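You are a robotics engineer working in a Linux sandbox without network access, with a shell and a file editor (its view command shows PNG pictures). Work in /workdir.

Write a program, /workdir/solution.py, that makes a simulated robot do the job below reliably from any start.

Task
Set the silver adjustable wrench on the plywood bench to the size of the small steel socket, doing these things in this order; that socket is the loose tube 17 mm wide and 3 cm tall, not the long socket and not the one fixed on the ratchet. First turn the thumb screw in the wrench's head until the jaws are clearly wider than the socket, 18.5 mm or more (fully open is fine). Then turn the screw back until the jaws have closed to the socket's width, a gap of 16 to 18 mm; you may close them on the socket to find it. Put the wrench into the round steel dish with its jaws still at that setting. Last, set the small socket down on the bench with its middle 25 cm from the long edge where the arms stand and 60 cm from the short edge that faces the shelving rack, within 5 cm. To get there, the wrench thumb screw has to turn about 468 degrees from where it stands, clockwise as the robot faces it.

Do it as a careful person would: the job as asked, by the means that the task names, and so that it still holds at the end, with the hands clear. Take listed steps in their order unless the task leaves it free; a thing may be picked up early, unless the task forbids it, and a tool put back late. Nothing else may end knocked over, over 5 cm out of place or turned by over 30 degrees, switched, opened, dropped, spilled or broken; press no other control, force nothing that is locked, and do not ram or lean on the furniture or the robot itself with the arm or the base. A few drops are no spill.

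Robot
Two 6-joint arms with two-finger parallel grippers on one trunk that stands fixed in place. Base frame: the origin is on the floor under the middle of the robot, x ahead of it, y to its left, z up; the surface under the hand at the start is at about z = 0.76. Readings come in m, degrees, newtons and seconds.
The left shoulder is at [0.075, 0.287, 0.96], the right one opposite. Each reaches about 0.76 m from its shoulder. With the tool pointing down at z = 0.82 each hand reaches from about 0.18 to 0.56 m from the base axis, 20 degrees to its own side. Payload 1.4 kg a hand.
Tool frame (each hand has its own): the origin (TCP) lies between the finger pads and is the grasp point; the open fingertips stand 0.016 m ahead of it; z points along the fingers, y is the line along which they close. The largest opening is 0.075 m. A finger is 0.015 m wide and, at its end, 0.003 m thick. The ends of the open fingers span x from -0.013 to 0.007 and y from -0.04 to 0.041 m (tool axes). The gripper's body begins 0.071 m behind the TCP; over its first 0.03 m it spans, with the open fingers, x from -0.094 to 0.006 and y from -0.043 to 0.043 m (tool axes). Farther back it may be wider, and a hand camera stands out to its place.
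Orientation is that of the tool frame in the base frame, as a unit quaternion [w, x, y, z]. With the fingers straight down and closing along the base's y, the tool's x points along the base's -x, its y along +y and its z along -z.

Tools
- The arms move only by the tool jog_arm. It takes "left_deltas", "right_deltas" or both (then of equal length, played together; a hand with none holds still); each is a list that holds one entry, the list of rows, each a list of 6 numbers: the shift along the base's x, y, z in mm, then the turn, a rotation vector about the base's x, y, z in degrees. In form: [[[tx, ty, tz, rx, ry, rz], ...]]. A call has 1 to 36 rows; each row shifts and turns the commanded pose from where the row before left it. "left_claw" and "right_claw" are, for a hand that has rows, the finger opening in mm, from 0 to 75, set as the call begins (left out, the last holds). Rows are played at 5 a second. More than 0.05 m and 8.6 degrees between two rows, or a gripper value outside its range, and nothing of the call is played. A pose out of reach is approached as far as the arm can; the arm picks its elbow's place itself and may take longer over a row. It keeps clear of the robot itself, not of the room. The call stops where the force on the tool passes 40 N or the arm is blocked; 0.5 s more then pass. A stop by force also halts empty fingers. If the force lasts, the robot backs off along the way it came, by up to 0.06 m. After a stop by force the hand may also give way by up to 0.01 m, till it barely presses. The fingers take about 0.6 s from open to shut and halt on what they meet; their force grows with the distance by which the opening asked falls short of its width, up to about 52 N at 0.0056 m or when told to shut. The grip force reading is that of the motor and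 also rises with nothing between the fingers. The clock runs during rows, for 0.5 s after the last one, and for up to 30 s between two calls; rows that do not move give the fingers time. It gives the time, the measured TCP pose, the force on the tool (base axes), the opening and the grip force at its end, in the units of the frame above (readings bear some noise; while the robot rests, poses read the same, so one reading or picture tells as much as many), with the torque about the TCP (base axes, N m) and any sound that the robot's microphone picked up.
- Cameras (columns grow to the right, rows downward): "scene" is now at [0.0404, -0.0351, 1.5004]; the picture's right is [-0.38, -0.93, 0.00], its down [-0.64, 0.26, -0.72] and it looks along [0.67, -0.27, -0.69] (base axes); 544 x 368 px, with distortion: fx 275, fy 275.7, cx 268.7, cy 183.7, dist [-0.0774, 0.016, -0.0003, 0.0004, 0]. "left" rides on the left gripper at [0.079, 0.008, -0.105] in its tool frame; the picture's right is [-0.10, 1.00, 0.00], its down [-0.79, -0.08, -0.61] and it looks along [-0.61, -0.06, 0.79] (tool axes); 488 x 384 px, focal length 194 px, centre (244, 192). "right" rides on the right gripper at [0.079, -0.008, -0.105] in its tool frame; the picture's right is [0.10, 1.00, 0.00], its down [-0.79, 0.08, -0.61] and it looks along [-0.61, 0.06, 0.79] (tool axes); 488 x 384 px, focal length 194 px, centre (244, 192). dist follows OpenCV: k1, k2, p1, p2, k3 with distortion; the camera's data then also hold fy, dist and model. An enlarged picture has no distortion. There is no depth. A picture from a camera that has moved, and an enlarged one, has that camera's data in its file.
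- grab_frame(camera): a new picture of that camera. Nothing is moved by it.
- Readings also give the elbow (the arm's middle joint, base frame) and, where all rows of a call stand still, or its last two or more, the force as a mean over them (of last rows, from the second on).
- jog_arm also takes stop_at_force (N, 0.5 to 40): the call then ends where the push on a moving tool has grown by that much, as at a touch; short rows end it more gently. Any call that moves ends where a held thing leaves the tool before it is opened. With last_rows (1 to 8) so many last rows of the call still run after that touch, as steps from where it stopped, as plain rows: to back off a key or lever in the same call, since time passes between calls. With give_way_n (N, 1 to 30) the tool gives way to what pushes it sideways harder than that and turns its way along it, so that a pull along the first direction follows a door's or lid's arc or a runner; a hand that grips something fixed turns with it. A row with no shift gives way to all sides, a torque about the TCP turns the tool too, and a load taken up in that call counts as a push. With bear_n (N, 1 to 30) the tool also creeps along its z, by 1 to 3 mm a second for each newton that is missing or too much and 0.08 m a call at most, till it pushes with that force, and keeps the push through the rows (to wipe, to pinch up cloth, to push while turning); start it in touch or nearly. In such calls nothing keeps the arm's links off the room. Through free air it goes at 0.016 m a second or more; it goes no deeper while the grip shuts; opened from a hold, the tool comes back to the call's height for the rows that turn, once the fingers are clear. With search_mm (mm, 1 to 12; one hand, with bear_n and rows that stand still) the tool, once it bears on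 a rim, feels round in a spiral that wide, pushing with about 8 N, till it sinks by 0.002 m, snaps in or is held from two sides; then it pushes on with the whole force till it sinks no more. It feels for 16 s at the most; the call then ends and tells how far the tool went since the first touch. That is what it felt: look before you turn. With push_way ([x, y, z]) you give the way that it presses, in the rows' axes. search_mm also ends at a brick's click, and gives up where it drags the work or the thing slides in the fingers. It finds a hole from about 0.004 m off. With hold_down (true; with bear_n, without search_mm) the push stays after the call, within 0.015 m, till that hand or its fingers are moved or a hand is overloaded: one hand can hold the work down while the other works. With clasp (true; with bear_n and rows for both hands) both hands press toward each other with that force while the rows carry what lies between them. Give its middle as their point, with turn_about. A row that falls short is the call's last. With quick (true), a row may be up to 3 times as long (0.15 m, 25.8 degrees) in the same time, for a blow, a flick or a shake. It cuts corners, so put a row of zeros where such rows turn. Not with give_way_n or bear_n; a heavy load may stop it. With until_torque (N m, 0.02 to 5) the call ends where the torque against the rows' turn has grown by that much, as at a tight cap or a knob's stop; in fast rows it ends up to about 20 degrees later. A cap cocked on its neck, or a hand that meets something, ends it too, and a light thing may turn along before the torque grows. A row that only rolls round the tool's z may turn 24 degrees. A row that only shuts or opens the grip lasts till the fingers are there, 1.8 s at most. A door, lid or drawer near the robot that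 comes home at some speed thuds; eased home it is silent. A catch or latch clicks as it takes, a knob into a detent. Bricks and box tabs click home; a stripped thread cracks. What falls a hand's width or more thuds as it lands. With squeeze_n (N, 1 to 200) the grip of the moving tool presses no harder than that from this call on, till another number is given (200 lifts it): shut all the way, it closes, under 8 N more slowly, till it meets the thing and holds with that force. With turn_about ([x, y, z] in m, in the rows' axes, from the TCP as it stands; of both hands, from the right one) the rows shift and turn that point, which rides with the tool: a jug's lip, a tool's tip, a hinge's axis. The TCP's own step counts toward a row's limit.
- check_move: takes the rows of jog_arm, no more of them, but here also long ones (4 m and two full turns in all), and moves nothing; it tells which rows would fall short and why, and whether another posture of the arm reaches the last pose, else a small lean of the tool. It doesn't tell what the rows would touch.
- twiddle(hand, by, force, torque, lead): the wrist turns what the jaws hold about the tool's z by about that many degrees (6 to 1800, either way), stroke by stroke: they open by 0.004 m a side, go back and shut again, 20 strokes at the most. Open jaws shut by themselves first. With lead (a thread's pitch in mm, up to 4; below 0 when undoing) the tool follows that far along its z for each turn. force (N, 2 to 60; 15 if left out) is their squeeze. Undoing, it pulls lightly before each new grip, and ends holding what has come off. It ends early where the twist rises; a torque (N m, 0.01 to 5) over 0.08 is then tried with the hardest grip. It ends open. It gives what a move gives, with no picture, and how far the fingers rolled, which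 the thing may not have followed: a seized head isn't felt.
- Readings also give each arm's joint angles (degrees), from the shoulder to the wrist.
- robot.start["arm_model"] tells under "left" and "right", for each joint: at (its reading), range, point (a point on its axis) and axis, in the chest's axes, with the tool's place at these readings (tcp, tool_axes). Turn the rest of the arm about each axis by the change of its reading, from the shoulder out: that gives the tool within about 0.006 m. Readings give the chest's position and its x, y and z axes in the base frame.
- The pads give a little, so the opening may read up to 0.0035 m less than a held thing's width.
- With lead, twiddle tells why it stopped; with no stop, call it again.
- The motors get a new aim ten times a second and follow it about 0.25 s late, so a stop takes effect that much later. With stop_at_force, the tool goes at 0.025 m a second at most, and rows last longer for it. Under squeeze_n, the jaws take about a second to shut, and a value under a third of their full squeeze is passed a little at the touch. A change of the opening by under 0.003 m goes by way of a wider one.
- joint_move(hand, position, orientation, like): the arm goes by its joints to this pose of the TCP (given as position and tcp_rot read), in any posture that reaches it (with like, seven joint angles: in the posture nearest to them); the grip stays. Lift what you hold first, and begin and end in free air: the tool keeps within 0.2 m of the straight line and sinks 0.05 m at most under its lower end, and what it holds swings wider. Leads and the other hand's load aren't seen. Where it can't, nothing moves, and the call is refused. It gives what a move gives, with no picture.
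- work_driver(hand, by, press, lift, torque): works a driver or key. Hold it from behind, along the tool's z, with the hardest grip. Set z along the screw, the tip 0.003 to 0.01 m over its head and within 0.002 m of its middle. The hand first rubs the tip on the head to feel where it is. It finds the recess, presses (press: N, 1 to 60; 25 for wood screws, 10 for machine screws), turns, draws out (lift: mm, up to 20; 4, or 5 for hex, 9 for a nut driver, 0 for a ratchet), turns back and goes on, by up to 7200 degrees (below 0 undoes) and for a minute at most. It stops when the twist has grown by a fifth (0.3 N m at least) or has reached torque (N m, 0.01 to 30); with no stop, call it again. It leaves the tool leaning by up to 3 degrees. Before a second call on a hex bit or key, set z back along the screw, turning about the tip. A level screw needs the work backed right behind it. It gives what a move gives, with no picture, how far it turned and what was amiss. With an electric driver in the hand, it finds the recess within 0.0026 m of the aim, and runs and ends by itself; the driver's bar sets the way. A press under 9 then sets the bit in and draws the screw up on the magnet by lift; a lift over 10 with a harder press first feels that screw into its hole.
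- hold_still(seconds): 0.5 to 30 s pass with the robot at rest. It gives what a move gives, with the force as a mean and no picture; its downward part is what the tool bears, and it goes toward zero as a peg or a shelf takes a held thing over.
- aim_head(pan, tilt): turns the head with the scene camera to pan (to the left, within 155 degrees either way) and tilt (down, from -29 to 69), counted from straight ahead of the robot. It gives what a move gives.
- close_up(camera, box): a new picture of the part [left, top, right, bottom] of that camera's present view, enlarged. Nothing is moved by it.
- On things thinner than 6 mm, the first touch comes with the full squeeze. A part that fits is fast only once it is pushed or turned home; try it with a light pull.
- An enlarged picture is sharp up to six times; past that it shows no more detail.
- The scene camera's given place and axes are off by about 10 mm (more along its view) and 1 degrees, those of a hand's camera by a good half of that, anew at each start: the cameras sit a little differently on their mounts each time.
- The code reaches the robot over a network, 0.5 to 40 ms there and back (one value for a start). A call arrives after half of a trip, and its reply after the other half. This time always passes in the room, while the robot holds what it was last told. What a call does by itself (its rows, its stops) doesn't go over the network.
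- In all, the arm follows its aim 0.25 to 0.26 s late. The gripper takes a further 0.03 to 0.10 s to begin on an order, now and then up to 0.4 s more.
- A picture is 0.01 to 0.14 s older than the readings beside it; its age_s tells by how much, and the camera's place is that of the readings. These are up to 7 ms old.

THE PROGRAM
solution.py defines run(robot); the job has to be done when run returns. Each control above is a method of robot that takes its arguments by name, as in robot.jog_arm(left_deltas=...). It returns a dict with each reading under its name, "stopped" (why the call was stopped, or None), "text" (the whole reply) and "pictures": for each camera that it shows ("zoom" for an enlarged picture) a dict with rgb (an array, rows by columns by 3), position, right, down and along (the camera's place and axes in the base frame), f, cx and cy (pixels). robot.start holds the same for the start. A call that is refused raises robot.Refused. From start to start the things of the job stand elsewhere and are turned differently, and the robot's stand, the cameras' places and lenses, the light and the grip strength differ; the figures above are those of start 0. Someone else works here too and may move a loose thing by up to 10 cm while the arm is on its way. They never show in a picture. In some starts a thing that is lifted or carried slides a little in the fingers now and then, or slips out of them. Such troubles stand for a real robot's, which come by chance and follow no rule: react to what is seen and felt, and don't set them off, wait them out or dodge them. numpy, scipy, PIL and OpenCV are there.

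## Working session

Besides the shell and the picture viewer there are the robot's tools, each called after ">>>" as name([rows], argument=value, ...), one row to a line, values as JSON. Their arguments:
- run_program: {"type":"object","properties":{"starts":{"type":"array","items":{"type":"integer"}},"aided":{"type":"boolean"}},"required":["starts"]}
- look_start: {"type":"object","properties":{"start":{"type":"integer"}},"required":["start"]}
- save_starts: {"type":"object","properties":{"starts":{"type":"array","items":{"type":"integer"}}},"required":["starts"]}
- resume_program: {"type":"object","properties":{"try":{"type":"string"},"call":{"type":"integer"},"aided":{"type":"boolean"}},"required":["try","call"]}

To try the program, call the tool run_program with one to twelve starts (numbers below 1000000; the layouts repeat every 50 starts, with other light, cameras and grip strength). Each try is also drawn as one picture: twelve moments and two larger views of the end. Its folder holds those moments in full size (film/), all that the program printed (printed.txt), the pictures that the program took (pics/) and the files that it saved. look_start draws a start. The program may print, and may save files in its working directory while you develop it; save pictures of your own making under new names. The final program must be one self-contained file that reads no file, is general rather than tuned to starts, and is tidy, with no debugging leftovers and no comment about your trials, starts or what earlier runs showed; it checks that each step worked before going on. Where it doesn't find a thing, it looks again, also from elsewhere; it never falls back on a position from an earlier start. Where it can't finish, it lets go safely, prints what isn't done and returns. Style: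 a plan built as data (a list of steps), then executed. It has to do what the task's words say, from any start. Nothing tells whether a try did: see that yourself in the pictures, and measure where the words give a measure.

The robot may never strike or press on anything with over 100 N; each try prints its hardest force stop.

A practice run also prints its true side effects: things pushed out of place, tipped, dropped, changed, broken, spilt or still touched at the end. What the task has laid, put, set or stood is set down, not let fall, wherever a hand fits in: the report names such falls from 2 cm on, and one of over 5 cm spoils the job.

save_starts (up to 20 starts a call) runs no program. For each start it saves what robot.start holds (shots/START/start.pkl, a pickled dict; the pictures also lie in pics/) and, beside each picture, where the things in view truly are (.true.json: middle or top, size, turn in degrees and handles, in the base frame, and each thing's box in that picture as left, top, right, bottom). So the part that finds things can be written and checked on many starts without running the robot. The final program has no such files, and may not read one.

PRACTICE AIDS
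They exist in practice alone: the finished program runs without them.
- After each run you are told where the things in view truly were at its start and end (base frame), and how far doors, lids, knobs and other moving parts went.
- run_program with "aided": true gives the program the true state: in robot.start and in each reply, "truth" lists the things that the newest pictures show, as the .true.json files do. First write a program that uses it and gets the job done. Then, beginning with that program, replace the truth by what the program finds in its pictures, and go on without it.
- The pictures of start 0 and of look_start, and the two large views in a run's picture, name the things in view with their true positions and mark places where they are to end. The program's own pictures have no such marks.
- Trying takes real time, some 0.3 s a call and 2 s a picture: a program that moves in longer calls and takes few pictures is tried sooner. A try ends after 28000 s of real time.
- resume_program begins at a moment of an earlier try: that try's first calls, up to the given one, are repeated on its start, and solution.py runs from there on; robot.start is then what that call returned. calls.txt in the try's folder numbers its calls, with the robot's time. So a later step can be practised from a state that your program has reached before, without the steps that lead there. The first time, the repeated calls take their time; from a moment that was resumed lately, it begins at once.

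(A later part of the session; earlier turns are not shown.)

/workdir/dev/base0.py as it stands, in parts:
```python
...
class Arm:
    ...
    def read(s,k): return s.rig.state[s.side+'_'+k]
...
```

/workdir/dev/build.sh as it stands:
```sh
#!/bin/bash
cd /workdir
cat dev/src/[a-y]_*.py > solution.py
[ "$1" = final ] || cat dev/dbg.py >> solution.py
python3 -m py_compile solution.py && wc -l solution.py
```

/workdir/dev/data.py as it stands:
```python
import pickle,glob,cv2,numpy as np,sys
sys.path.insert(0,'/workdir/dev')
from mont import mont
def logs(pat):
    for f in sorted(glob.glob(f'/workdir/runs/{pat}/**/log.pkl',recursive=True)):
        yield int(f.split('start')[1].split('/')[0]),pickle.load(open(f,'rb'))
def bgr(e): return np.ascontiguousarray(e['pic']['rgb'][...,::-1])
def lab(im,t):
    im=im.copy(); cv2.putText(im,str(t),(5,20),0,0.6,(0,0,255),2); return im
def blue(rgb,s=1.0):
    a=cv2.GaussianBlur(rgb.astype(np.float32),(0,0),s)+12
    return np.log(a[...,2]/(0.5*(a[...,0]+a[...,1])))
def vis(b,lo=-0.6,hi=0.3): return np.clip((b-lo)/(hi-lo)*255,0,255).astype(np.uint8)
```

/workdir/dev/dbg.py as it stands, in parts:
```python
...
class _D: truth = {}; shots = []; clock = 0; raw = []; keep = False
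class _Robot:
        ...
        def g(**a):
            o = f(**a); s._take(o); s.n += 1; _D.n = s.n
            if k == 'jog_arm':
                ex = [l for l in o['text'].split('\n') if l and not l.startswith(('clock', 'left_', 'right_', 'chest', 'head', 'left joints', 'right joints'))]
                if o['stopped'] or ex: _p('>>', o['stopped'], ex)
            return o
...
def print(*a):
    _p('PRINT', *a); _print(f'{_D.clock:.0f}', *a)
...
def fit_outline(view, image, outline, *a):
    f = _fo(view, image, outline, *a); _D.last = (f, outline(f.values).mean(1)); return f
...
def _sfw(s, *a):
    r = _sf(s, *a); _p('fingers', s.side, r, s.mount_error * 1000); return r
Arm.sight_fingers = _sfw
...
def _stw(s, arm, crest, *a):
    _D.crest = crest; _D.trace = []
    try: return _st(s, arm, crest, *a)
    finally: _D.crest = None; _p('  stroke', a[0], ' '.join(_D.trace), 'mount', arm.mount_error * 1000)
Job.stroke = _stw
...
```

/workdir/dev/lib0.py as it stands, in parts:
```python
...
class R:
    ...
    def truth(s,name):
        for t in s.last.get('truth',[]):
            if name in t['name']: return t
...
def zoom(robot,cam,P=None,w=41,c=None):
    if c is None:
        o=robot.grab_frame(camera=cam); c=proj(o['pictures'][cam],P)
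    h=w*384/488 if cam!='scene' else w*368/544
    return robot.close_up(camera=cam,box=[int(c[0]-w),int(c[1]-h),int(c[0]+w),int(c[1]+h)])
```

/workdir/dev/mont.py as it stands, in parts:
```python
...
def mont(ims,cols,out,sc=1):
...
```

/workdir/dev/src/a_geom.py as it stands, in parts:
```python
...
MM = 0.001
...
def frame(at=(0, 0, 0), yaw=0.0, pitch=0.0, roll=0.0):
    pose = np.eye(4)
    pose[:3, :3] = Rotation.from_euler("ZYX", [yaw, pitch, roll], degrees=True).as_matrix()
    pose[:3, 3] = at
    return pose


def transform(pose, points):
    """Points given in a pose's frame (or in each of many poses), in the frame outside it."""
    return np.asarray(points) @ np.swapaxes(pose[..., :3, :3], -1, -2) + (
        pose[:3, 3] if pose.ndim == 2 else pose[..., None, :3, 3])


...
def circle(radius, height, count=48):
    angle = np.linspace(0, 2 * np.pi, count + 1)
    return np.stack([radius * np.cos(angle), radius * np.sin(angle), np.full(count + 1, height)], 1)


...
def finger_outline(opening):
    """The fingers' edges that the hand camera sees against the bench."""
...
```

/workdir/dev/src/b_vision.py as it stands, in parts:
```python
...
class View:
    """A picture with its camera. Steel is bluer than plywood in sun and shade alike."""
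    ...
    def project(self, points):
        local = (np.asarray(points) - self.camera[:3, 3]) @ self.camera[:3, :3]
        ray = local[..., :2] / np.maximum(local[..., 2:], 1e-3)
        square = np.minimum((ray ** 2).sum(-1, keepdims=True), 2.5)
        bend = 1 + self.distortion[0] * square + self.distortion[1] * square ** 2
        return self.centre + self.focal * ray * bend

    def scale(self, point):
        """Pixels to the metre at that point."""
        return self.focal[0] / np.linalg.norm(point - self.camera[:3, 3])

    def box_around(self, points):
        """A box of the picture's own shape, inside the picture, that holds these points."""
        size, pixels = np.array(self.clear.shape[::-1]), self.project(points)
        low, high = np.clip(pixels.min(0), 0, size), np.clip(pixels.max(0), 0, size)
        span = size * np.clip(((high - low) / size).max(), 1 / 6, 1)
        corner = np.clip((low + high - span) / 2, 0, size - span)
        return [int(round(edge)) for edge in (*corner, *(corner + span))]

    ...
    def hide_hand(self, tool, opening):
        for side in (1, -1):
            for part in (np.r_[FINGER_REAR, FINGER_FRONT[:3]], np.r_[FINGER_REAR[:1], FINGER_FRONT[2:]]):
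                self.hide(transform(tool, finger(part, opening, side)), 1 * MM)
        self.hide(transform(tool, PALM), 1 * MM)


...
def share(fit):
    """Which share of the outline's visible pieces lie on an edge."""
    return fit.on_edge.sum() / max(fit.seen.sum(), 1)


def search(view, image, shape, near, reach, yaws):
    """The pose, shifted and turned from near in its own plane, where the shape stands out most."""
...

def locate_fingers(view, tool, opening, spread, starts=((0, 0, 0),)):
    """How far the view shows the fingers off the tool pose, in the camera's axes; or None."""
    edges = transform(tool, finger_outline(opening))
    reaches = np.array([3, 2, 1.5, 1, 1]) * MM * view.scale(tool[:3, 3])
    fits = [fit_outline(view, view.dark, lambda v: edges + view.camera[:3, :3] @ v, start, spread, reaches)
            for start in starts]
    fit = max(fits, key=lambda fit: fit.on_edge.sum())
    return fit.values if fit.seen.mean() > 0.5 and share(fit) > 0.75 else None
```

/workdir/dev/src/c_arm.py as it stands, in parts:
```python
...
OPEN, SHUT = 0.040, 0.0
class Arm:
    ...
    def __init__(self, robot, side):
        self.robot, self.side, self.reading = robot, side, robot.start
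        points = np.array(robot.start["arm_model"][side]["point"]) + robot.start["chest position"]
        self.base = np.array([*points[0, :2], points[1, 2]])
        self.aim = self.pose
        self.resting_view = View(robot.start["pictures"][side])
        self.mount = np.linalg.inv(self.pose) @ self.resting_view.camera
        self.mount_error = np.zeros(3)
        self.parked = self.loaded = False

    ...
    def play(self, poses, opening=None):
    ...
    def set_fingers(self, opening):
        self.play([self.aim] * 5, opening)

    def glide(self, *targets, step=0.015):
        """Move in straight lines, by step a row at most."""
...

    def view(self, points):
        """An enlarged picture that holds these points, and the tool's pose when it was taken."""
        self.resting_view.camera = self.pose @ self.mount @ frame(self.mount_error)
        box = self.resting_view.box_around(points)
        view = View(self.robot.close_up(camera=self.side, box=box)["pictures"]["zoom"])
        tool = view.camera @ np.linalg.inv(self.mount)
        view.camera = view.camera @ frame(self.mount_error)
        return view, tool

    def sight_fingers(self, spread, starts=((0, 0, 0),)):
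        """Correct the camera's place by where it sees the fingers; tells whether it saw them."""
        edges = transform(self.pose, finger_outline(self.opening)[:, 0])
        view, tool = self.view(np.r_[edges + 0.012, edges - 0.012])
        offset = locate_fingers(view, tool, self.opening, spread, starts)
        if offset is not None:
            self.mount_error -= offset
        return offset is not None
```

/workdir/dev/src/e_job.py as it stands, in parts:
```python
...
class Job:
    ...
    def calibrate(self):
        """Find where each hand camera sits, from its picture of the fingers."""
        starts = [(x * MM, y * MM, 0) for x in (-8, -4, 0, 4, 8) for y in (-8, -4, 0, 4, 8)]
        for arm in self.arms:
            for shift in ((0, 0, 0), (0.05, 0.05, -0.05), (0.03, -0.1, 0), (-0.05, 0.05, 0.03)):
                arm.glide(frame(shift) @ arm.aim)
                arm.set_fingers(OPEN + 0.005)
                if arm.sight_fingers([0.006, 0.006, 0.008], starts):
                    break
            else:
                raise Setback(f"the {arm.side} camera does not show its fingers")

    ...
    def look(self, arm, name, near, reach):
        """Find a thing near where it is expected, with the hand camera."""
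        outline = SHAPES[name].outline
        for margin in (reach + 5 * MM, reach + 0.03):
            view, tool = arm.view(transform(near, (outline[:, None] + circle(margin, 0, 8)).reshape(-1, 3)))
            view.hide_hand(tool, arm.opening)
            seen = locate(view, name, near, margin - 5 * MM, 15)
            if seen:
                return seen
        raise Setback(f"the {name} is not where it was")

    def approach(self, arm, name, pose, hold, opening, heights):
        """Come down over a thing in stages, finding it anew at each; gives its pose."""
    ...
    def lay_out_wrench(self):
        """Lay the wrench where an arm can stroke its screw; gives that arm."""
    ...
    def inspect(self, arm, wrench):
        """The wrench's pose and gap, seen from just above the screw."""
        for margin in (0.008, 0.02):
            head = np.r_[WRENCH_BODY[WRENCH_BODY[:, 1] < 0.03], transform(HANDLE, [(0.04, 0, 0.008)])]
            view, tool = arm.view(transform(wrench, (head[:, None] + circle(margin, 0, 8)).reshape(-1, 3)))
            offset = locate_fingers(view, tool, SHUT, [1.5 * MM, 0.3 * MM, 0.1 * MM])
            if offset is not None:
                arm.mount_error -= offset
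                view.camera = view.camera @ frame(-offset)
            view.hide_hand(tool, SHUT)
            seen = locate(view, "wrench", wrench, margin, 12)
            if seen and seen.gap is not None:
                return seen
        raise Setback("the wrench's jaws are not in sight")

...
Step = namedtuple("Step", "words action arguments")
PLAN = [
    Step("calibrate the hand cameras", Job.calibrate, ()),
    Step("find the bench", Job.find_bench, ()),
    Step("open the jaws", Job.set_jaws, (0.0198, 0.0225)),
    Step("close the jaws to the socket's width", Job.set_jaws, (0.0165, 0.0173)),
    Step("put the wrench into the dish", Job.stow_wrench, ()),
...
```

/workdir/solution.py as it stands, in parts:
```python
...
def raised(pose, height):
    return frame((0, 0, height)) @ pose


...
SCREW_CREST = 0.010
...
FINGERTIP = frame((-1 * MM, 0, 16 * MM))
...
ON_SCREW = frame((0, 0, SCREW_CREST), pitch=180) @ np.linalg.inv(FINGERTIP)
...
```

```bash
cd /workdir; cat dev/lib.py; ls runs/013_start193/pics | head -8; cat runs/013_start193/pics/$(ls runs/013_start193/pics | grep json | grep zoom | head -1); head -12 runs/013_start193/calls.txt | cut -c1-200; for s in 150 151 153 159 161 166 171 180 193 199 122; do python3 - $s <<'E'
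import re,sys,numpy as np
L=open(f'/workdir/runs/013_start{sys.argv[1]}/log.txt').read().split('\n')
z=[];g=[];m=None;ez=[]
for l in L:
    if ' stroke ' in l:
        st=re.findall(r'st\[([^\]]*)\]>\[([^\]]*)\]',l)
        z.append(float(st[0][1].split()[2])); m=l.split('mount')[1]
    k=re.search(r'inspect.*err \[([^\]]*)\].*gap ([\d.]+) true ([\d.]+)',l)
    if k: g.append(float(k[2])-float(k[3])); ez.append(float(k[1].split()[2]))
print(sys.argv[1],'contact z pct',np.percentile(z,[10,50,90]).round(1),'errz',np.median(ez),'gap err',np.percentile(g,[5,50,95]).round(2),m,[l.split('fingers')[1] for l in L if ' True ' in l])
E
done
```

```text
import sys,time,glob; sys.path.insert(0,'/workdir/dev')
from data import logs,bgr,lab,mont,vis,pickle
for f in sorted(glob.glob('/workdir/dev/src/[a-y]_*.py')): exec(compile(open(f).read(),f,'exec'))
np.set_printoptions(precision=4,suppress=True,linewidth=200)
def tool_of(e):
    st=e['state'];c=e['cam'];w,x,y,z=st[c+'_tcp_rot'];m=np.eye(4);m[:3,:3]=Rotation.from_quat([x,y,z,w]).as_matrix();m[:3,3]=st[c+'_position'];return m,st[c+'_opening']
def draw(view,P,im,col=(0,0,255)):
    for u in view.project(P.reshape(-1,3)):
        if np.abs(u).max()<5000: cv2.circle(im,tuple(int(k) for k in np.round(u*8)),6,col,-1,cv2.LINE_AA,3)
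    return im
def truth_pose(T,name):
    T={t['name']:t for t in T}
    if name=='wrench' and 'adjustable wrench' in T:
        t=T['adjustable wrench'];return frame([*t['centre'][:2],BENCH_Z],t['yaw'])@frame((0.039,0.001,0),115)
    k={'dish':'steel parts dish','socket':'small 7/16 inch socket'}.get(name)
    if k in T: return frame([*T[k]['centre'][:2],BENCH_Z])
    if name=='bench' and 'plywood bench top' in T:
        t=T['plywood bench top'];return frame(t['top'],t['yaw']+90)@frame((-0.23,0.76,0))
000_left.json
000_left.png
000_right.json
000_right.png
000_scene.json
000_scene.png
003_zoom.json
003_zoom.png
{"position": [0.2241, 0.1461, 1.0993], "right": [0.1008, 0.9948, -0.012], "down": [0.7851, -0.0722, 0.6151], "along": [0.6111, -0.0715, -0.7884], "f": 449.6, "cx": 235.9, "cy": 143.4, "age_s": 0.041}1 0.8 s jog_arm
2 2.5 s jog_arm
3 2.6 s close_up
4 4.4 s jog_arm
5 6.0 s jog_arm
6 6.0 s close_up
7 6.8 s jog_arm
8 8.6 s jog_arm
9 8.6 s close_up
10 9.5 s jog_arm
11 13.2 s jog_arm
12 13.9 s jog_arm
150 contact z pct [-1.7 -0.1  0.7] errz -2.25 gap err [-0.26 -0.13  0.04]  [-3.8 -2.6  1.8] [' left True [ 1.9 -6.  -7.2]', ' right True [-4.  -3.   1.9]']
151 contact z pct [-3.6 -2.1 -0.3] errz -2.2 gap err [0.32 0.65 0.76]  [ 1.6 -0.3  5.1] [' left True [-4.9  0.6 -4. ]', ' right True [ 1.4 -0.5  5. ]']
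153 contact z pct [-1.8 -0.6  0.9] errz -2.1 gap err [-0.05  0.08  0.17]  [ 0.   1.3 -2.1] [' left True [ 0.8 -4.6 -1.1]', ' right True [-0.1  0.8 -2.1]']
159 contact z pct [-2.4 -1.4 -0.3] errz -2.3 gap err [0.06 0.41 0.66]  [ 6.8 -4.6  8.6] [' left True [ -2.6 -11.1  16. ]', ' right True [ 6.8 -4.6  8.7]']
161 contact z pct [-5.3 -4.5 -3.8] errz -5.6 gap err [0.12 0.32 0.53]  [-2.7 -0.3 -6.2] [' left True [-2.6 -0.7 -6.2]', ' right True [ 2.1 -0.3  7.8]']
166 contact z pct [-2.4 -1.5  0. ] errz -1.2 gap err [-0.57 -0.38 -0.19]  [-1.5 -2.6 -0.9] [' left True [-1.5 -3.  -0.9]', ' right True [ 0.7 -0.5 -1.4]']
171 contact z pct [-1.7 -1.  -0.5] errz -1.9 gap err [-0.31 -0.08  0.09]  [-5.  -2.6 13.8] [' left True [-5.1 -2.9 13.8]', ' right True [-0.9 -1.7  9.2]']
180 contact z pct [-2.6 -2.  -1.2] errz -1.4 gap err [-0.2   0.12  0.28]  [-3.5  3.7 10.5] [' left True [-3.6  3.4 10.5]', ' right True [ 4.4 -4.9  8.3]']
193 contact z pct [-7.8 -6.9 -4.9] errz -8.4 gap err [-0.07  0.04  0.22]  [-2.4 -8.1  3.3] [' left True [-2.9 -8.7  3.4]', ' right True [ 1.3 -3.7 12.1]']
199 contact z pct [-4.1 -3.  -2. ] errz -4.5 gap err [-0.03  0.3   0.45]  [-1.1 -4.5  0.5] [' left True [-1.  -5.3  0.5]', ' right True [-3.6  1.6  1.3]']
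122 contact z pct [-2.4 -1.6 -0.8] errz -0.9 gap err [-0.23 -0.14 -0.1 ]  [3.4 3.5 8.6] [' left True [ 0.6 -4.9 11.4]', ' right True [3.5 3.4 8.6]']
```

```bash
cd /workdir; cat > dev/t5.py <<'E'
exec(open('/workdir/dev/lib.py').read())
import json
def loadpic(f):
    p=json.load(open(f[:-4]+'.json')); p['rgb']=cv2.imread(f)[...,::-1]; return p
ims=[]
for s,n,side in ((193,3,1),(161,3,1),(151,6,-1),(171,6,-1)):
    p=loadpic(f'/workdir/runs/013_start{s}/pics/{n:03d}_zoom.png'); v=View(p)
    mount=np.eye(4); mount[:3]=np.array([[-0.10*side,1,0],[-0.79,-0.08*side,-0.61],[-0.61,-0.06*side,0.79],[0.079,0.008*side,-0.105]]).T
    st=pickle.load(open('/workdir/shots/8/start.pkl','rb')); sd='left' if side>0 else 'right'
    P=frame(st[sd+'_position']);P[:3,:3]=Rotation.from_quat(np.roll(st[sd+'_tcp_rot'],-1)).as_matrix()
    mount=np.linalg.inv(P)@View(st['pictures'][sd]).camera
    tool=v.camera@np.linalg.inv(mount)
    starts=[(x*MM,y*MM,0) for x in (-8,-4,0,4,8) for y in (-8,-4,0,4,8)]
    o=locate_fingers(v,tool,0.045,[0.006,0.006,0.008],starts); print(s,o*1000)
    im=cv2.resize(np.ascontiguousarray(p['rgb'][...,::-1]),None,fx=1.7,fy=1.7,interpolation=cv2.INTER_CUBIC)
    im=(255*(im/255.)**0.6).astype(np.uint8)
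    for u in v.project(transform(tool,finger_outline(0.045).mean(1))+v.camera[:3,:3]@o):
        cv2.circle(im,tuple(int(k) for k in np.round(((u+.5)*1.7-.5)*8)),8,(0,0,255),-1,cv2.LINE_AA,3)
    ims.append(im)
mont(ims,2,'/workdir/dev/m.png',1)
E
python3 dev/t5.py
```

```text
193 [0.6504 7.9742 2.0889]
161 [ 0.3017 -0.9476  8.2118]Traceback (most recent call last):
  File "/workdir/dev/t5.py", line 7, in <module>
    p=loadpic(f'/workdir/runs/013_start{s}/pics/{n:03d}_zoom.png'); v=View(p)
  File "/workdir/dev/t5.py", line 4, in loadpic
    p=json.load(open(f[:-4]+'.json')); p['rgb']=cv2.imread(f)[...,::-1]; return p
                ~~~~^^^^^^^^^^^^^^^^
FileNotFoundError: [Errno 2] No such file or directory: '/workdir/runs/013_start151/pics/006_zoom.json'
```

```bash
cd /workdir; ls runs/013_start151/pics | grep png | head -8; ls runs/013_start193/pics | grep png | head -8; head -5 runs/013_start193/log.txt;  head -5 runs/013_start161/log.txt; grep -c . runs/013_start151/calls.txt; ls runs/013_start151/pics | wc -l
```

```text
000_left.png
000_right.png
000_scene.png
003_zoom.png
007_zoom.png
015_scene.png
016_zoom.png
019_zoom.png
000_left.png
000_right.png
000_scene.png
003_zoom.png
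007_zoom.png
010_zoom.png
018_scene.png
019_zoom.png
   2.5 #2 fingers to 0.045 0.0447 at [303.9 135.9 994. ] aim [ 0.  -0.1  0. ]
   2.5 #3 fingers left False [0. 0. 0.]
   6.0 #5 fingers to 0.045 0.0447 at [354.  184.8 947.4] aim [-0.1  1.  -3.4]
   6.0 #6 fingers left True [-2.9 -8.7  3.4]
   8.6 #8 fingers to 0.045 0.045 at [260.9 -83.7 993.6] aim [-0.1  0.1  0. ]
   2.5 #2 fingers to 0.045 0.0448 at [332.2 213.4 993. ] aim [-0.1 -0.3  0. ]
   2.5 #3 fingers left True [-2.6 -0.7 -6.2]
   5.1 #5 fingers to 0.045 0.0451 at [265.5 -66.7 993.2] aim [-0.1  0.   0. ]
   5.1 #6 fingers right True [ 2.1 -0.3  7.8]
  16.0 #13 scan dish 1.00 0.97 [ 422.5 -150.1  761.1] err [-2.5 10.9  1.1] 
446
138
```

```bash
cd /workdir; sed -i 's/((193,3,1),(161,3,1),(151,6,-1),(171,6,-1))/((193,7,1),(161,3,1),(151,7,-1),(171,7,-1))/' dev/t5.py; python3 dev/t5.py
```

```text
193 [0.645  7.866  2.3567]
161 [ 0.3017 -0.9476  8.2118]
151 [-0.6589 -0.0272 -5.1758]
171 [ 1.3568  1.7778 -8.5726]
```

View /workdir/dev/m.png

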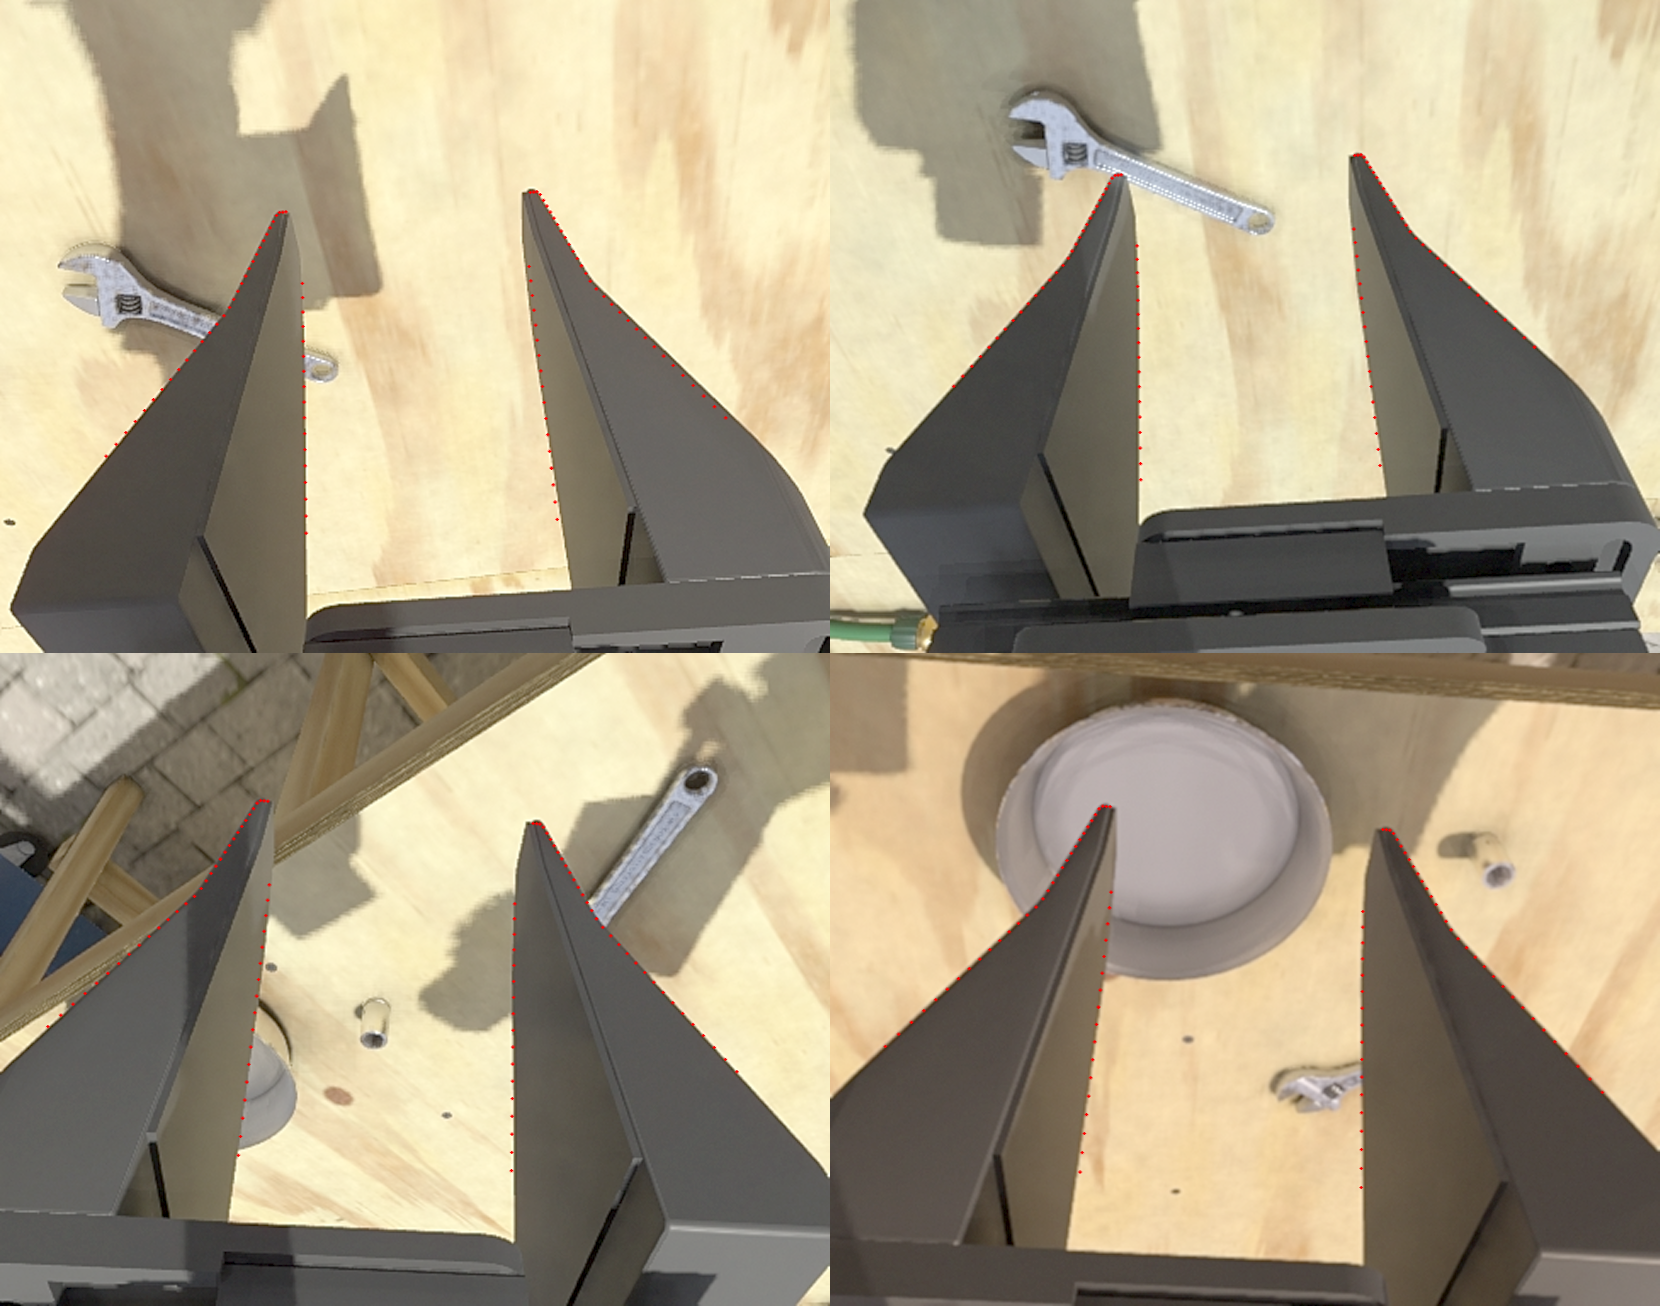

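>>> save_starts(starts=[150,151,153,159,161,166,171,180,193,199,122])

```text
shots/150: start.pkl, pics/000_scene.true.json, pics/000_right.true.json, pics/000_left.true.json
shots/151: start.pkl, pics/000_scene.true.json, pics/000_right.true.json, pics/000_left.true.json
shots/153: start.pkl, pics/000_scene.true.json, pics/000_right.true.json, pics/000_left.true.json
shots/159: start.pkl, pics/000_scene.true.json, pics/000_right.true.json, pics/000_left.true.json
shots/161: start.pkl, pics/000_scene.true.json, pics/000_right.true.json, pics/000_left.true.json
shots/166: start.pkl, pics/000_scene.true.json, pics/000_right.true.json, pics/000_left.true.json
shots/171: start.pkl, pics/000_scene.true.json, pics/000_right.true.json, pics/000_left.true.json
shots/180: start.pkl, pics/000_scene.true.json, pics/000_right.true.json, pics/000_left.true.json
shots/193: start.pkl, pics/000_scene.true.json, pics/000_right.true.json, pics/000_left.true.json
shots/199: start.pkl, pics/000_scene.true.json, pics/000_right.true.json, pics/000_left.true.json
shots/122: start.pkl, pics/000_scene.true.json, pics/000_right.true.json, pics/000_left.true.json
```

```bash
cd /workdir; cat dev/fb2.py | head -70; cat start0/pics/000_left.json; echo; cat runs/013_start193/pics/000_left.json; echo;  cat runs/013_start161/pics/000_left.json
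```

```text
exec(open('/workdir/dev/vis2.py').read())
from scipy.optimize import least_squares
S=np.array([2,6.5,-10,18.5,-4,-34,6,6.,6,16,0])
def finger_pieces(w,S):
    t,ky,kz,by,r0,r1,kx,bx,tx,tz,dw=S
    front=[(tx,0.3,tz),(tx,t,tz),(kx,ky,kz),(bx,by,-40)]
    line=([(r1,0,-25),(r0,0,tz)] if w>0.03 else [])
    out=[]
    for sg in (1,-1):
        parts=[segments(np.array(front[:2],float),2),segments(np.array(front[1:],float),12)]
        if line: parts.append(segments(np.array(line,float),16))
        P=np.concatenate(parts)/1000+[0,w/2,0]; P[...,1]*=sg
        out.append(P[:,::-sg])
    return np.concatenate(out)
E=[]
for s,L in logs('011*'):
    for e in L:
        if e['tag'] in('grasp70','grasp25','stroke14','socket80') and e['pic']['f']>200:
            if (s,e['cam'],e['tag']) in ((3,'right','socket80'),(3,'left','stroke14')): continue
            E.append(((s,e['cam']),View(e['pic'],0.8),*tool_pose(e),e['tag']))
keys=sorted({e[0] for e in E})
X={}
for n,(key,v,p,R,w,tag) in enumerate(E):
    sh=lambda x:(finger_pieces(w,S)-x)@R.T+p
    k=v.focal[0]/194
    mid,out=normals(v,sh(np.zeros(3)))
    g=np.arange(-16,16.1,1.)*k; sc=np.zeros((len(g),len(g)))
    for i,dy in enumerate(g):
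        uv=mid[None]+np.stack([g,g*0+dy],1)[:,None]
        sc[i]=np.clip(sample(v.light,uv+out*k)-sample(v.light,uv-out*k),-0.3,0.3).mean(1)
    i,j=np.unravel_index(sc.argmax(),sc.shape)
    x0=-(g[j]*v.axes[0]+g[i]*v.axes[1])*0.14/v.focal[0]@R
    X[n]=np.r_[fit_outline(v,-v.light,sh,[0,0,0],[0.006]*3,np.array([4,3,2,1.5,1.5])*k,0.3,start=x0)[0]*1000,0,0,0]
def place(P,c,p,R): return ((P-c[:3]/1000)@turn(c[3:]).T)@R.T+p
C=np.array([np.mean([X[n] for n,e in enumerate(E) if e[0]==k],0) for k in keys])
for it in range(3):
    O=[]
    for n,(key,v,p,R,w,tag) in enumerate(E):
        k=v.focal[0]/194
        mid,out=normals(v,place(finger_pieces(w,S),X[n] if it==0 else C[keys.index(key)],p,R))
        off,st,seen=edges(v,-np.exp(v.light/2)/10,mid,out,(3 if it==0 else 2)*k,0.15); O.append((mid+off[:,None]*out,out,st*seen/k))
    S0=np.array([2,6.5,-10,18.5,-4,-34,6,6.,6,16,0]);sg=np.array([2,2,5,5,5,10,3,3,.01,.01,1])
    def res(z):
        S=z[:11];C=z[11:].reshape(-1,6);r=[(S-S0)/sg*0.2,(C/[4,4,4,.5,.5,.5]).ravel()*0.2]
        F={}
        for (key,v,p,R,w,tag),(m,o,wt) in zip(E,O):
            r.append(((v.project(place(finger_pieces(w,S),C[keys.index(key)],p,R).mean(1))-m)*o).sum(1)*wt)
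        return np.concatenate(r)
    z=least_squares(res,np.r_[S,C.ravel()],loss='soft_l1',f_scale=0.2,max_nfev=8).x
    S=z[:11];C=z[11:].reshape(-1,6);print(S.round(2),np.median(np.abs(res(z))),C.mean(0).round(2),C.std(0).round(2))
pickle.dump((S,dict(zip(keys,C))),open('/workdir/dev/fing.pkl','wb'))
for (key,v,p,R,w,tag) in E:
    k=v.focal[0]/194
    sh=lambda x:(finger_pieces(w,S)-x)@R.T+p
    x,good,seen,res_,st=fit_outline(v,-np.exp(v.light/2)/10,sh,[0,0,0],[0.006]*3,np.array([4,3,2,1.5,1.5])*k,0.15,start=C[keys.index(key)][:3]/1000)
    print(key,tag,(v.axes@R@(x*1000-C[keys.index(key)][:3])).round(2),good.sum(),seen.sum())
{"position": [0.1777, 0.0989, 1.0993], "right": [0.1032, 0.9946, -0.0034], "down": [0.7847, -0.0792, 0.6147], "along": [0.6112, -0.066, -0.7887], "f": 194.4, "cx": 244.0, "cy": 192.0, "age_s": 0.032}
{"position": [0.224, 0.146, 1.0993], "right": [0.1013, 0.9948, -0.0117], "down": [0.7851, -0.0727, 0.6151], "along": [0.6111, -0.0716, -0.7884], "f": 194.4, "cx": 244.0, "cy": 192.0, "age_s": 0.038}
{"position": [0.2534, 0.222, 1.0988], "right": [0.0988, 0.9951, 0.002], "down": [0.7854, -0.0792, 0.6139], "along": [0.611, -0.0592, -0.7894], "f": 194.4, "cx": 244.0, "cy": 192.0, "age_s": 0.03}
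```

```bash
cd /workdir; cat > dev/t5.py <<'E'
exec(open('/workdir/dev/lib.py').read())
import json,re,os
def loadpic(f):
    p=json.load(open(f[:-4]+'.json')); p['rgb']=cv2.imread(f)[...,::-1]; return p
def mount_of(s,sd):
    st=pickle.load(open(f'/workdir/shots/{s}/start.pkl','rb'))
    P=frame(st[sd+'_position']);P[:3,:3]=Rotation.from_quat(np.roll(st[sd+'_tcp_rot'],-1)).as_matrix()
    return np.linalg.inv(P)@View(st['pictures'][sd]).camera,st
if __name__=='__main__':
  ims=[]
  for s in (150,151,153,159,161,166,171,180,193,199,122):
    L=open(f'/workdir/runs/013_start{s}/log.txt').read().split('\n')
    F=sorted(glob.glob(f'/workdir/runs/013_start{s}/pics/*zoom.png'))
    for i in range(0,8,2):
        if 'fingers to' not in L[i] or '0.045 ' not in L[i]: break
        op=float(L[i].split()[5]); sd=L[i+1].split()[3]
        mount,st=mount_of(s,sd)
        p=loadpic(F[i//2]); v=View(p); tool=v.camera@np.linalg.inv(mount)
        E=transform(np.linalg.inv(mount),finger_outline(op)); c=np.linalg.inv(mount)[:3,3]
        def outline(x):
            P=transform(frame(c+x[:3],*x[3:6]),E-c); P[...,2]/=1+x[6]
            P=P+np.array([0,0,1])*0
            return transform(v.camera,P)
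        R=np.array([4,3,2,1.5,1,1,0.7,0.7])*MM*v.scale(tool[:3,3]); out=[]
        for fs in (1e-5,0.03):
            fits=[fit_outline(v,v.dark,outline,[x*MM,y*MM,0,0,0,0,0],[.008,.008,.01,1,1,1,fs],R) for x in (-8,-4,0,4,8) for y in (-8,-4,0,4,8)]
            f=max(fits,key=lambda f:f.on_edge.sum()); out.append(f'{(f.values[:3]*1000).round(1)} {f.values[3:6].round(1)} f{f.values[6]*100:.1f}% {share(f):.2f}')
        print(s,sd,L[i+1].split(sd)[1],*out,sep=' | ')
E
python3 dev/t5.py
```

```text
150 | left |  True [ 1.9 -6.  -7.2] | [-2.   6.1  7.3] [-0.3 -0.1 -0. ] f-0.0% 0.94 | [-2.   6.1  6.3] [-0.3 -0.1 -0. ] f-0.7% 0.94
150 | right |  True [-4.  -3.   1.9] | [ 4.   2.9 -1. ] [-0.1  0.7 -0.1] f0.0% 0.93 | [ 4.   2.9 -0.7] [-0.1  0.7 -0.1] f0.2% 0.93
151 | left |  True [-4.9  0.6 -4. ] | [ 5.6 -1.1  7.1] [ 0.8 -0.1 -0.5] f-0.0% 0.88 | [ 5.6 -1.1  6.2] [ 0.8 -0.  -0.4] f-0.6% 0.88
151 | right |  True [ 1.4 -0.5  5. ] | [-1.6  0.4 -5. ] [-0.3  0.4  0.4] f0.0% 0.92 | [-1.6  0.4 -4. ] [-0.3  0.3  0.3] f0.7% 0.92
153 | left |  True [ 0.8 -4.6 -1.1] | [-0.6  4.9  1. ] [ 0.3  0.  -0.7] f-0.0% 0.94 | [-0.6  5.   0.2] [ 0.3  0.  -0.6] f-0.6% 0.94
153 | right |  True [-0.1  0.8 -2.1] | [ 0.1 -1.   2.9] [ 0.   0.7 -0.2] f-0.0% 0.95 | [ 0.1 -1.   2.4] [ 0.   0.7 -0.2] f-0.3% 0.95
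159 | left |  True [ -2.6 -11.1  16. ] | [  2.8  11.5 -16.4] [ 0.4 -0.3 -0.6] f0.0% 0.95 | [  2.8  11.5 -15.6] [ 0.4 -0.3 -0.6] f0.7% 0.95
159 | right |  True [ 6.8 -4.6  8.7] | [-6.9  4.8 -9. ] [-0.1 -0.1 -0.4] f-0.0% 0.93 | [-6.9  4.8 -9.2] [-0.1 -0.1 -0.3] f-0.1% 0.93
161 | left |  True [-2.6 -0.7 -6.2] | [2.5 0.9 5.7] [ 0.1 -0.6 -0.3] f0.0% 0.94 | [2.5 0.9 5.8] [ 0.  -0.6 -0.3] f0.2% 0.95
161 | right |  True [ 2.1 -0.3  7.8] | [-2.1  0.5 -8.1] [-0.   0.1 -0.2] f0.0% 0.95 | [-2.1  0.3 -6.7] [ 0.   0.1 -0.3] f0.8% 0.95
166 | left |  True [-1.5 -3.  -0.9] | [1.4 2.9 1.3] [-0.2 -0.4 -0. ] f-0.0% 0.95 | [1.4 2.9 0.8] [-0.2 -0.4 -0. ] f-0.4% 0.95
166 | right |  True [ 0.7 -0.5 -1.4] | [-0.7  0.6  1.6] [ 0.   0.3 -0.4] f-0.0% 0.95 | [-0.7  0.6  0.8] [ 0.   0.3 -0.3] f-0.6% 0.95
171 | left |  True [-5.1 -2.9 13.8] | [  5.    3.1 -13.9] [-0.4  0.1 -0.5] f0.0% 0.92 | [  5.    3.1 -12.5] [-0.4  0.  -0.7] f1.1% 0.93
171 | right |  True [-0.9 -1.7  9.2] | [ 0.8  1.8 -8.8] [-0.4  0.2 -0.2] f0.0% 0.93 | [ 0.8  1.7 -6.6] [-0.4  0.2 -0.4] f1.7% 0.92
180 | left |  True [-3.6  3.4 10.5] | [  3.6  -3.4 -10.5] [-0.   0.2  0.1] f0.0% 0.93 | [ 3.6 -3.5 -8.8] [-0.   0.3 -0.1] f1.3% 0.93
180 | right |  True [ 4.4 -4.9  8.3] | [-4.1  4.6 -6.3] [ 0.4  0.5 -0.5] f-0.0% 0.95 | [-4.1  4.6 -6.9] [ 0.4  0.5 -0.4] f-0.4% 0.95
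193 | left |  False [0. 0. 0.] | [2.4 8.2 0.5] [-0.5 -0.8 -0.6] f-0.0% 0.93 | [ 2.4  8.2 -0.3] [-0.5 -0.8 -0.6] f-0.5% 0.93
193 | left |  True [-2.9 -8.7  3.4] | [ 2.4  8.4 -0.5] [-0.7 -0.4 -0.7] f0.0% 0.94 | [2.4 8.4 0.7] [-0.7 -0.4 -0.7] f0.8% 0.94
193 | right |  True [ 1.3 -3.7 12.1] | [ -1.4   3.7 -11.9] [-0.   0.6 -0. ] f0.0% 0.90 | [-1.3  3.7 -8.3] [-0.2  0.2 -0.1] f2.8% 0.93
199 | left |  True [-1.  -5.3  0.5] | [ 0.8  5.2 -0.1] [-0.8 -0.6 -0.3] f0.0% 0.94 | [ 0.6  5.5 -0.8] [-1.  -0.6 -0.3] f0.6% 0.94
199 | right |  False [0. 0. 0.] | [ 3.8 -2.1  1. ] [ 0.2  1.1 -0.7] f-0.0% 0.86 | [ 3.8 -2.1  0.2] [ 0.2  1.2 -0.6] f-0.6% 0.86
199 | right |  True [-3.6  1.6  1.3] | [ 3.8 -2.1  0.6] [ 0.2  1.  -0.6] f0.0% 0.83 | [ 3.8 -2.1  1.6] [ 0.3  0.9 -0.6] f0.8% 0.83
122 | left |  True [ 0.6 -4.9 11.4] | [ -0.3   4.9 -11. ] [ 0.8 -0.6 -0.5] f0.0% 0.94 | [-0.3  4.9 -9.9] [ 0.8 -0.6 -0.6] f0.9% 0.94
122 | right |  True [3.5 3.4 8.6] | [-3.6 -3.3 -8.8] [-0.2  0.  -0.3] f0.0% 0.92 | [-3.6 -3.3 -8.4] [-0.2 -0.  -0.3] f0.3% 0.92
```

```bash
cd /workdir; python3 - <<'E'
import re
def sub(f,a,b):
    s=open(f).read(); assert s.count(a)==1,(f,a,s.count(a)); open(f,'w').write(s.replace(a,b))
s=open('dev/src/b_vision.py').read()
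i=s.index('def locate_fingers')
s=s[:i]+'''def locate_fingers(view, tool, opening):
    """Where the view shows the fingers, as a pose in the tool's frame; or None."""
    edges = finger_outline(opening)
    across = tool[:3, :3].T @ view.camera[:3, :2]
    reaches = np.array([4, 3, 2, 1.5, 1, 1, 0.7, 0.7]) * MM * view.scale(tool[:3, 3])
    fits = [fit_outline(view, view.dark, lambda v: transform(tool @ frame(v[:3], *v[3:]), edges),
                        [*across @ (x, y), 0, 0, 0], [0.008, 0.008, 0.008, 1, 1, 1], reaches)
            for x in np.linspace(-0.01, 0.01, 5) for y in np.linspace(-0.01, 0.01, 5)]
    fit = max(fits, key=lambda fit: fit.on_edge.sum())
    if fit.seen.mean() < 0.5 or share(fit) < 0.8:
        return None
    return frame(fit.values[:3], *fit.values[3:])


'''
open('dev/src/b_vision.py','w').write(s)
f='dev/src/c_arm.py'
sub(f,'''        self.mount = np.linalg.inv(self.pose) @ self.resting_view.camera
        self.mount_error = np.zeros(3)
''','''        self.stated_mount = self.mount = np.linalg.inv(self.pose) @ self.resting_view.camera
''')
s=open(f).read(); i=s.index('    def view(self, points):')
s=s[:i]+'''    def view(self, points):
        """An enlarged picture that holds these points, and the tool's pose when it was taken."""
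        self.resting_view.camera = self.pose @ self.mount
        box = self.resting_view.box_around(points)
        view = View(self.robot.close_up(camera=self.side, box=box)["pictures"]["zoom"])
        tool = view.camera @ np.linalg.inv(self.stated_mount)
        view.camera = tool @ self.mount
        return view, tool

    def sight_fingers(self):
        """Correct the camera's place by where it sees the fingers; tells whether it saw them."""
        edges = transform(self.pose, finger_outline(self.opening)[:, 0])
        offset = locate_fingers(*self.view(np.r_[edges + 0.012, edges - 0.012]), self.opening)
        if offset is not None:
            self.mount = np.linalg.inv(offset) @ self.mount
        return offset is not None


'''
open(f,'w').write(s)
f='dev/src/e_job.py'
sub(f,'''        starts = [(x * MM, y * MM, 0) for x in (-8, -4, 0, 4, 8) for y in (-8, -4, 0, 4, 8)]
''','')
sub(f,"arm.set_fingers(OPEN + 0.005)","arm.set_fingers(0.06)")
sub(f,"arm.sight_fingers([0.006, 0.006, 0.008], starts)","arm.sight_fingers()")
sub(f,'''            offset = locate_fingers(view, tool, SHUT, [1.5 * MM, 0.3 * MM, 0.1 * MM])
            if offset is not None:
                arm.mount_error -= offset
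                view.camera = view.camera @ frame(-offset)
            view.hide_hand(tool, SHUT)
''','''            view.hide_hand(tool, arm.opening)
''')
f='dev/dbg.py'
sub(f,"s.mount_error * 1000); return r","(np.linalg.inv(s.stated_mount) @ s.mount)[:3, 3] * 1000); return r")
sub(f,", 'mount', arm.mount_error * 1000)",")")
E
cat > dev/exp1.py <<'E'

def _exp(self, least, most):
    arm = self.lay_out_wrench()
    wrench = self.approach(arm, "wrench", self.things["wrench"], ON_SCREW, SHUT, [0.025])
    rng = np.random.default_rng(int(abs(self.robot.start['left_position'][0]) * 1e4))
    CREST = frame((0, 0, SCREW_CREST))
    ang = lambda: _D.truth['wrench thumb screw']['now']
    rec = []
    def rel(w): return np.linalg.inv(w @ CREST) @ arm.pose @ FINGERTIP
    for k in range(36):
        way = -1 if ang() < 1657 else 1
        press = rng.choice([8, 14, 22]) * MM; op = rng.choice([0, 3.1]) * MM; pitch = rng.choice([-7, 0, 7]); y0 = rng.uniform(-3, 1.5) * way * MM; x0 = rng.choice([0, 3]) * MM
        tgt = lambda w, h: w @ frame((x0, y0, SCREW_CREST + h), pitch=180 + pitch) @ np.linalg.inv(FINGERTIP)
        t = tgt(wrench, 0.012); arm.play([arm.aim], op); arm.glide(t, t, t)
        wrench = self.inspect(arm, wrench).pose
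        for i in range(4):
            r = rel(wrench)[:3, 3]; miss = np.array([x0, y0, 0]) - r * [1, 1, 0]
            if abs(miss[1]) < 0.5 * MM and abs(miss[0]) < 2.5 * MM: break
            arm.glide(frame(wrench[:3, :3] @ miss) @ arm.aim)
        above = arm.aim; a0 = ang(); tr = []; c0 = _D.truth['adjustable wrench']['centre']
        def note(): tr.append((*rel(wrench)[:3, 3] * 1000, ang() - a0, *(arm.reading[arm.side + '_contact_force'] @ wrench[:3, :3])))
        note()
        arm.glide(raised(above, (wrench @ ON_SCREW)[2, 3] - press - above[2, 3]), step=0.006); note()
        try: w1 = self.inspect(arm, wrench).pose; v1 = rel(w1)
        except Setback: v1 = np.full((4, 4), np.nan)
        for i in range(7):
            arm.glide(frame(wrench[:3, 1] * way * 2 * MM) @ arm.aim); note()
        try: w2 = self.inspect(arm, wrench).pose; v2 = rel(w2)
        except Setback: v2 = np.full((4, 4), np.nan)
        arm.glide(frame(wrench[:3, 1] * -way * 5 * MM) @ raised(arm.aim, above[2, 3] - arm.aim[2, 3] + 0.004)); note()
        c1 = _D.truth['adjustable wrench']['centre']
        rec.append(dict(side=arm.side, way=way, press=press, op=op, pitch=pitch, x0=x0, y0=y0, tr=np.array(tr), v1=v1, v2=v2, drag=(np.array(c1) - c0) @ wrench[:3, :3] * 1000))
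        pickle.dump(rec, open('rec.pkl', 'wb'))
        wrench = self.inspect(arm, wrench).pose
    raise KeyboardInterrupt
PLAN[2] = Step('exp', _exp, (0, 0))
_run2 = run
def run(robot):
    try: _run2(robot)
    except KeyboardInterrupt: pass
E
dev/build.sh; cat dev/exp1.py >> solution.py
```

```text
1067 solution.py
```

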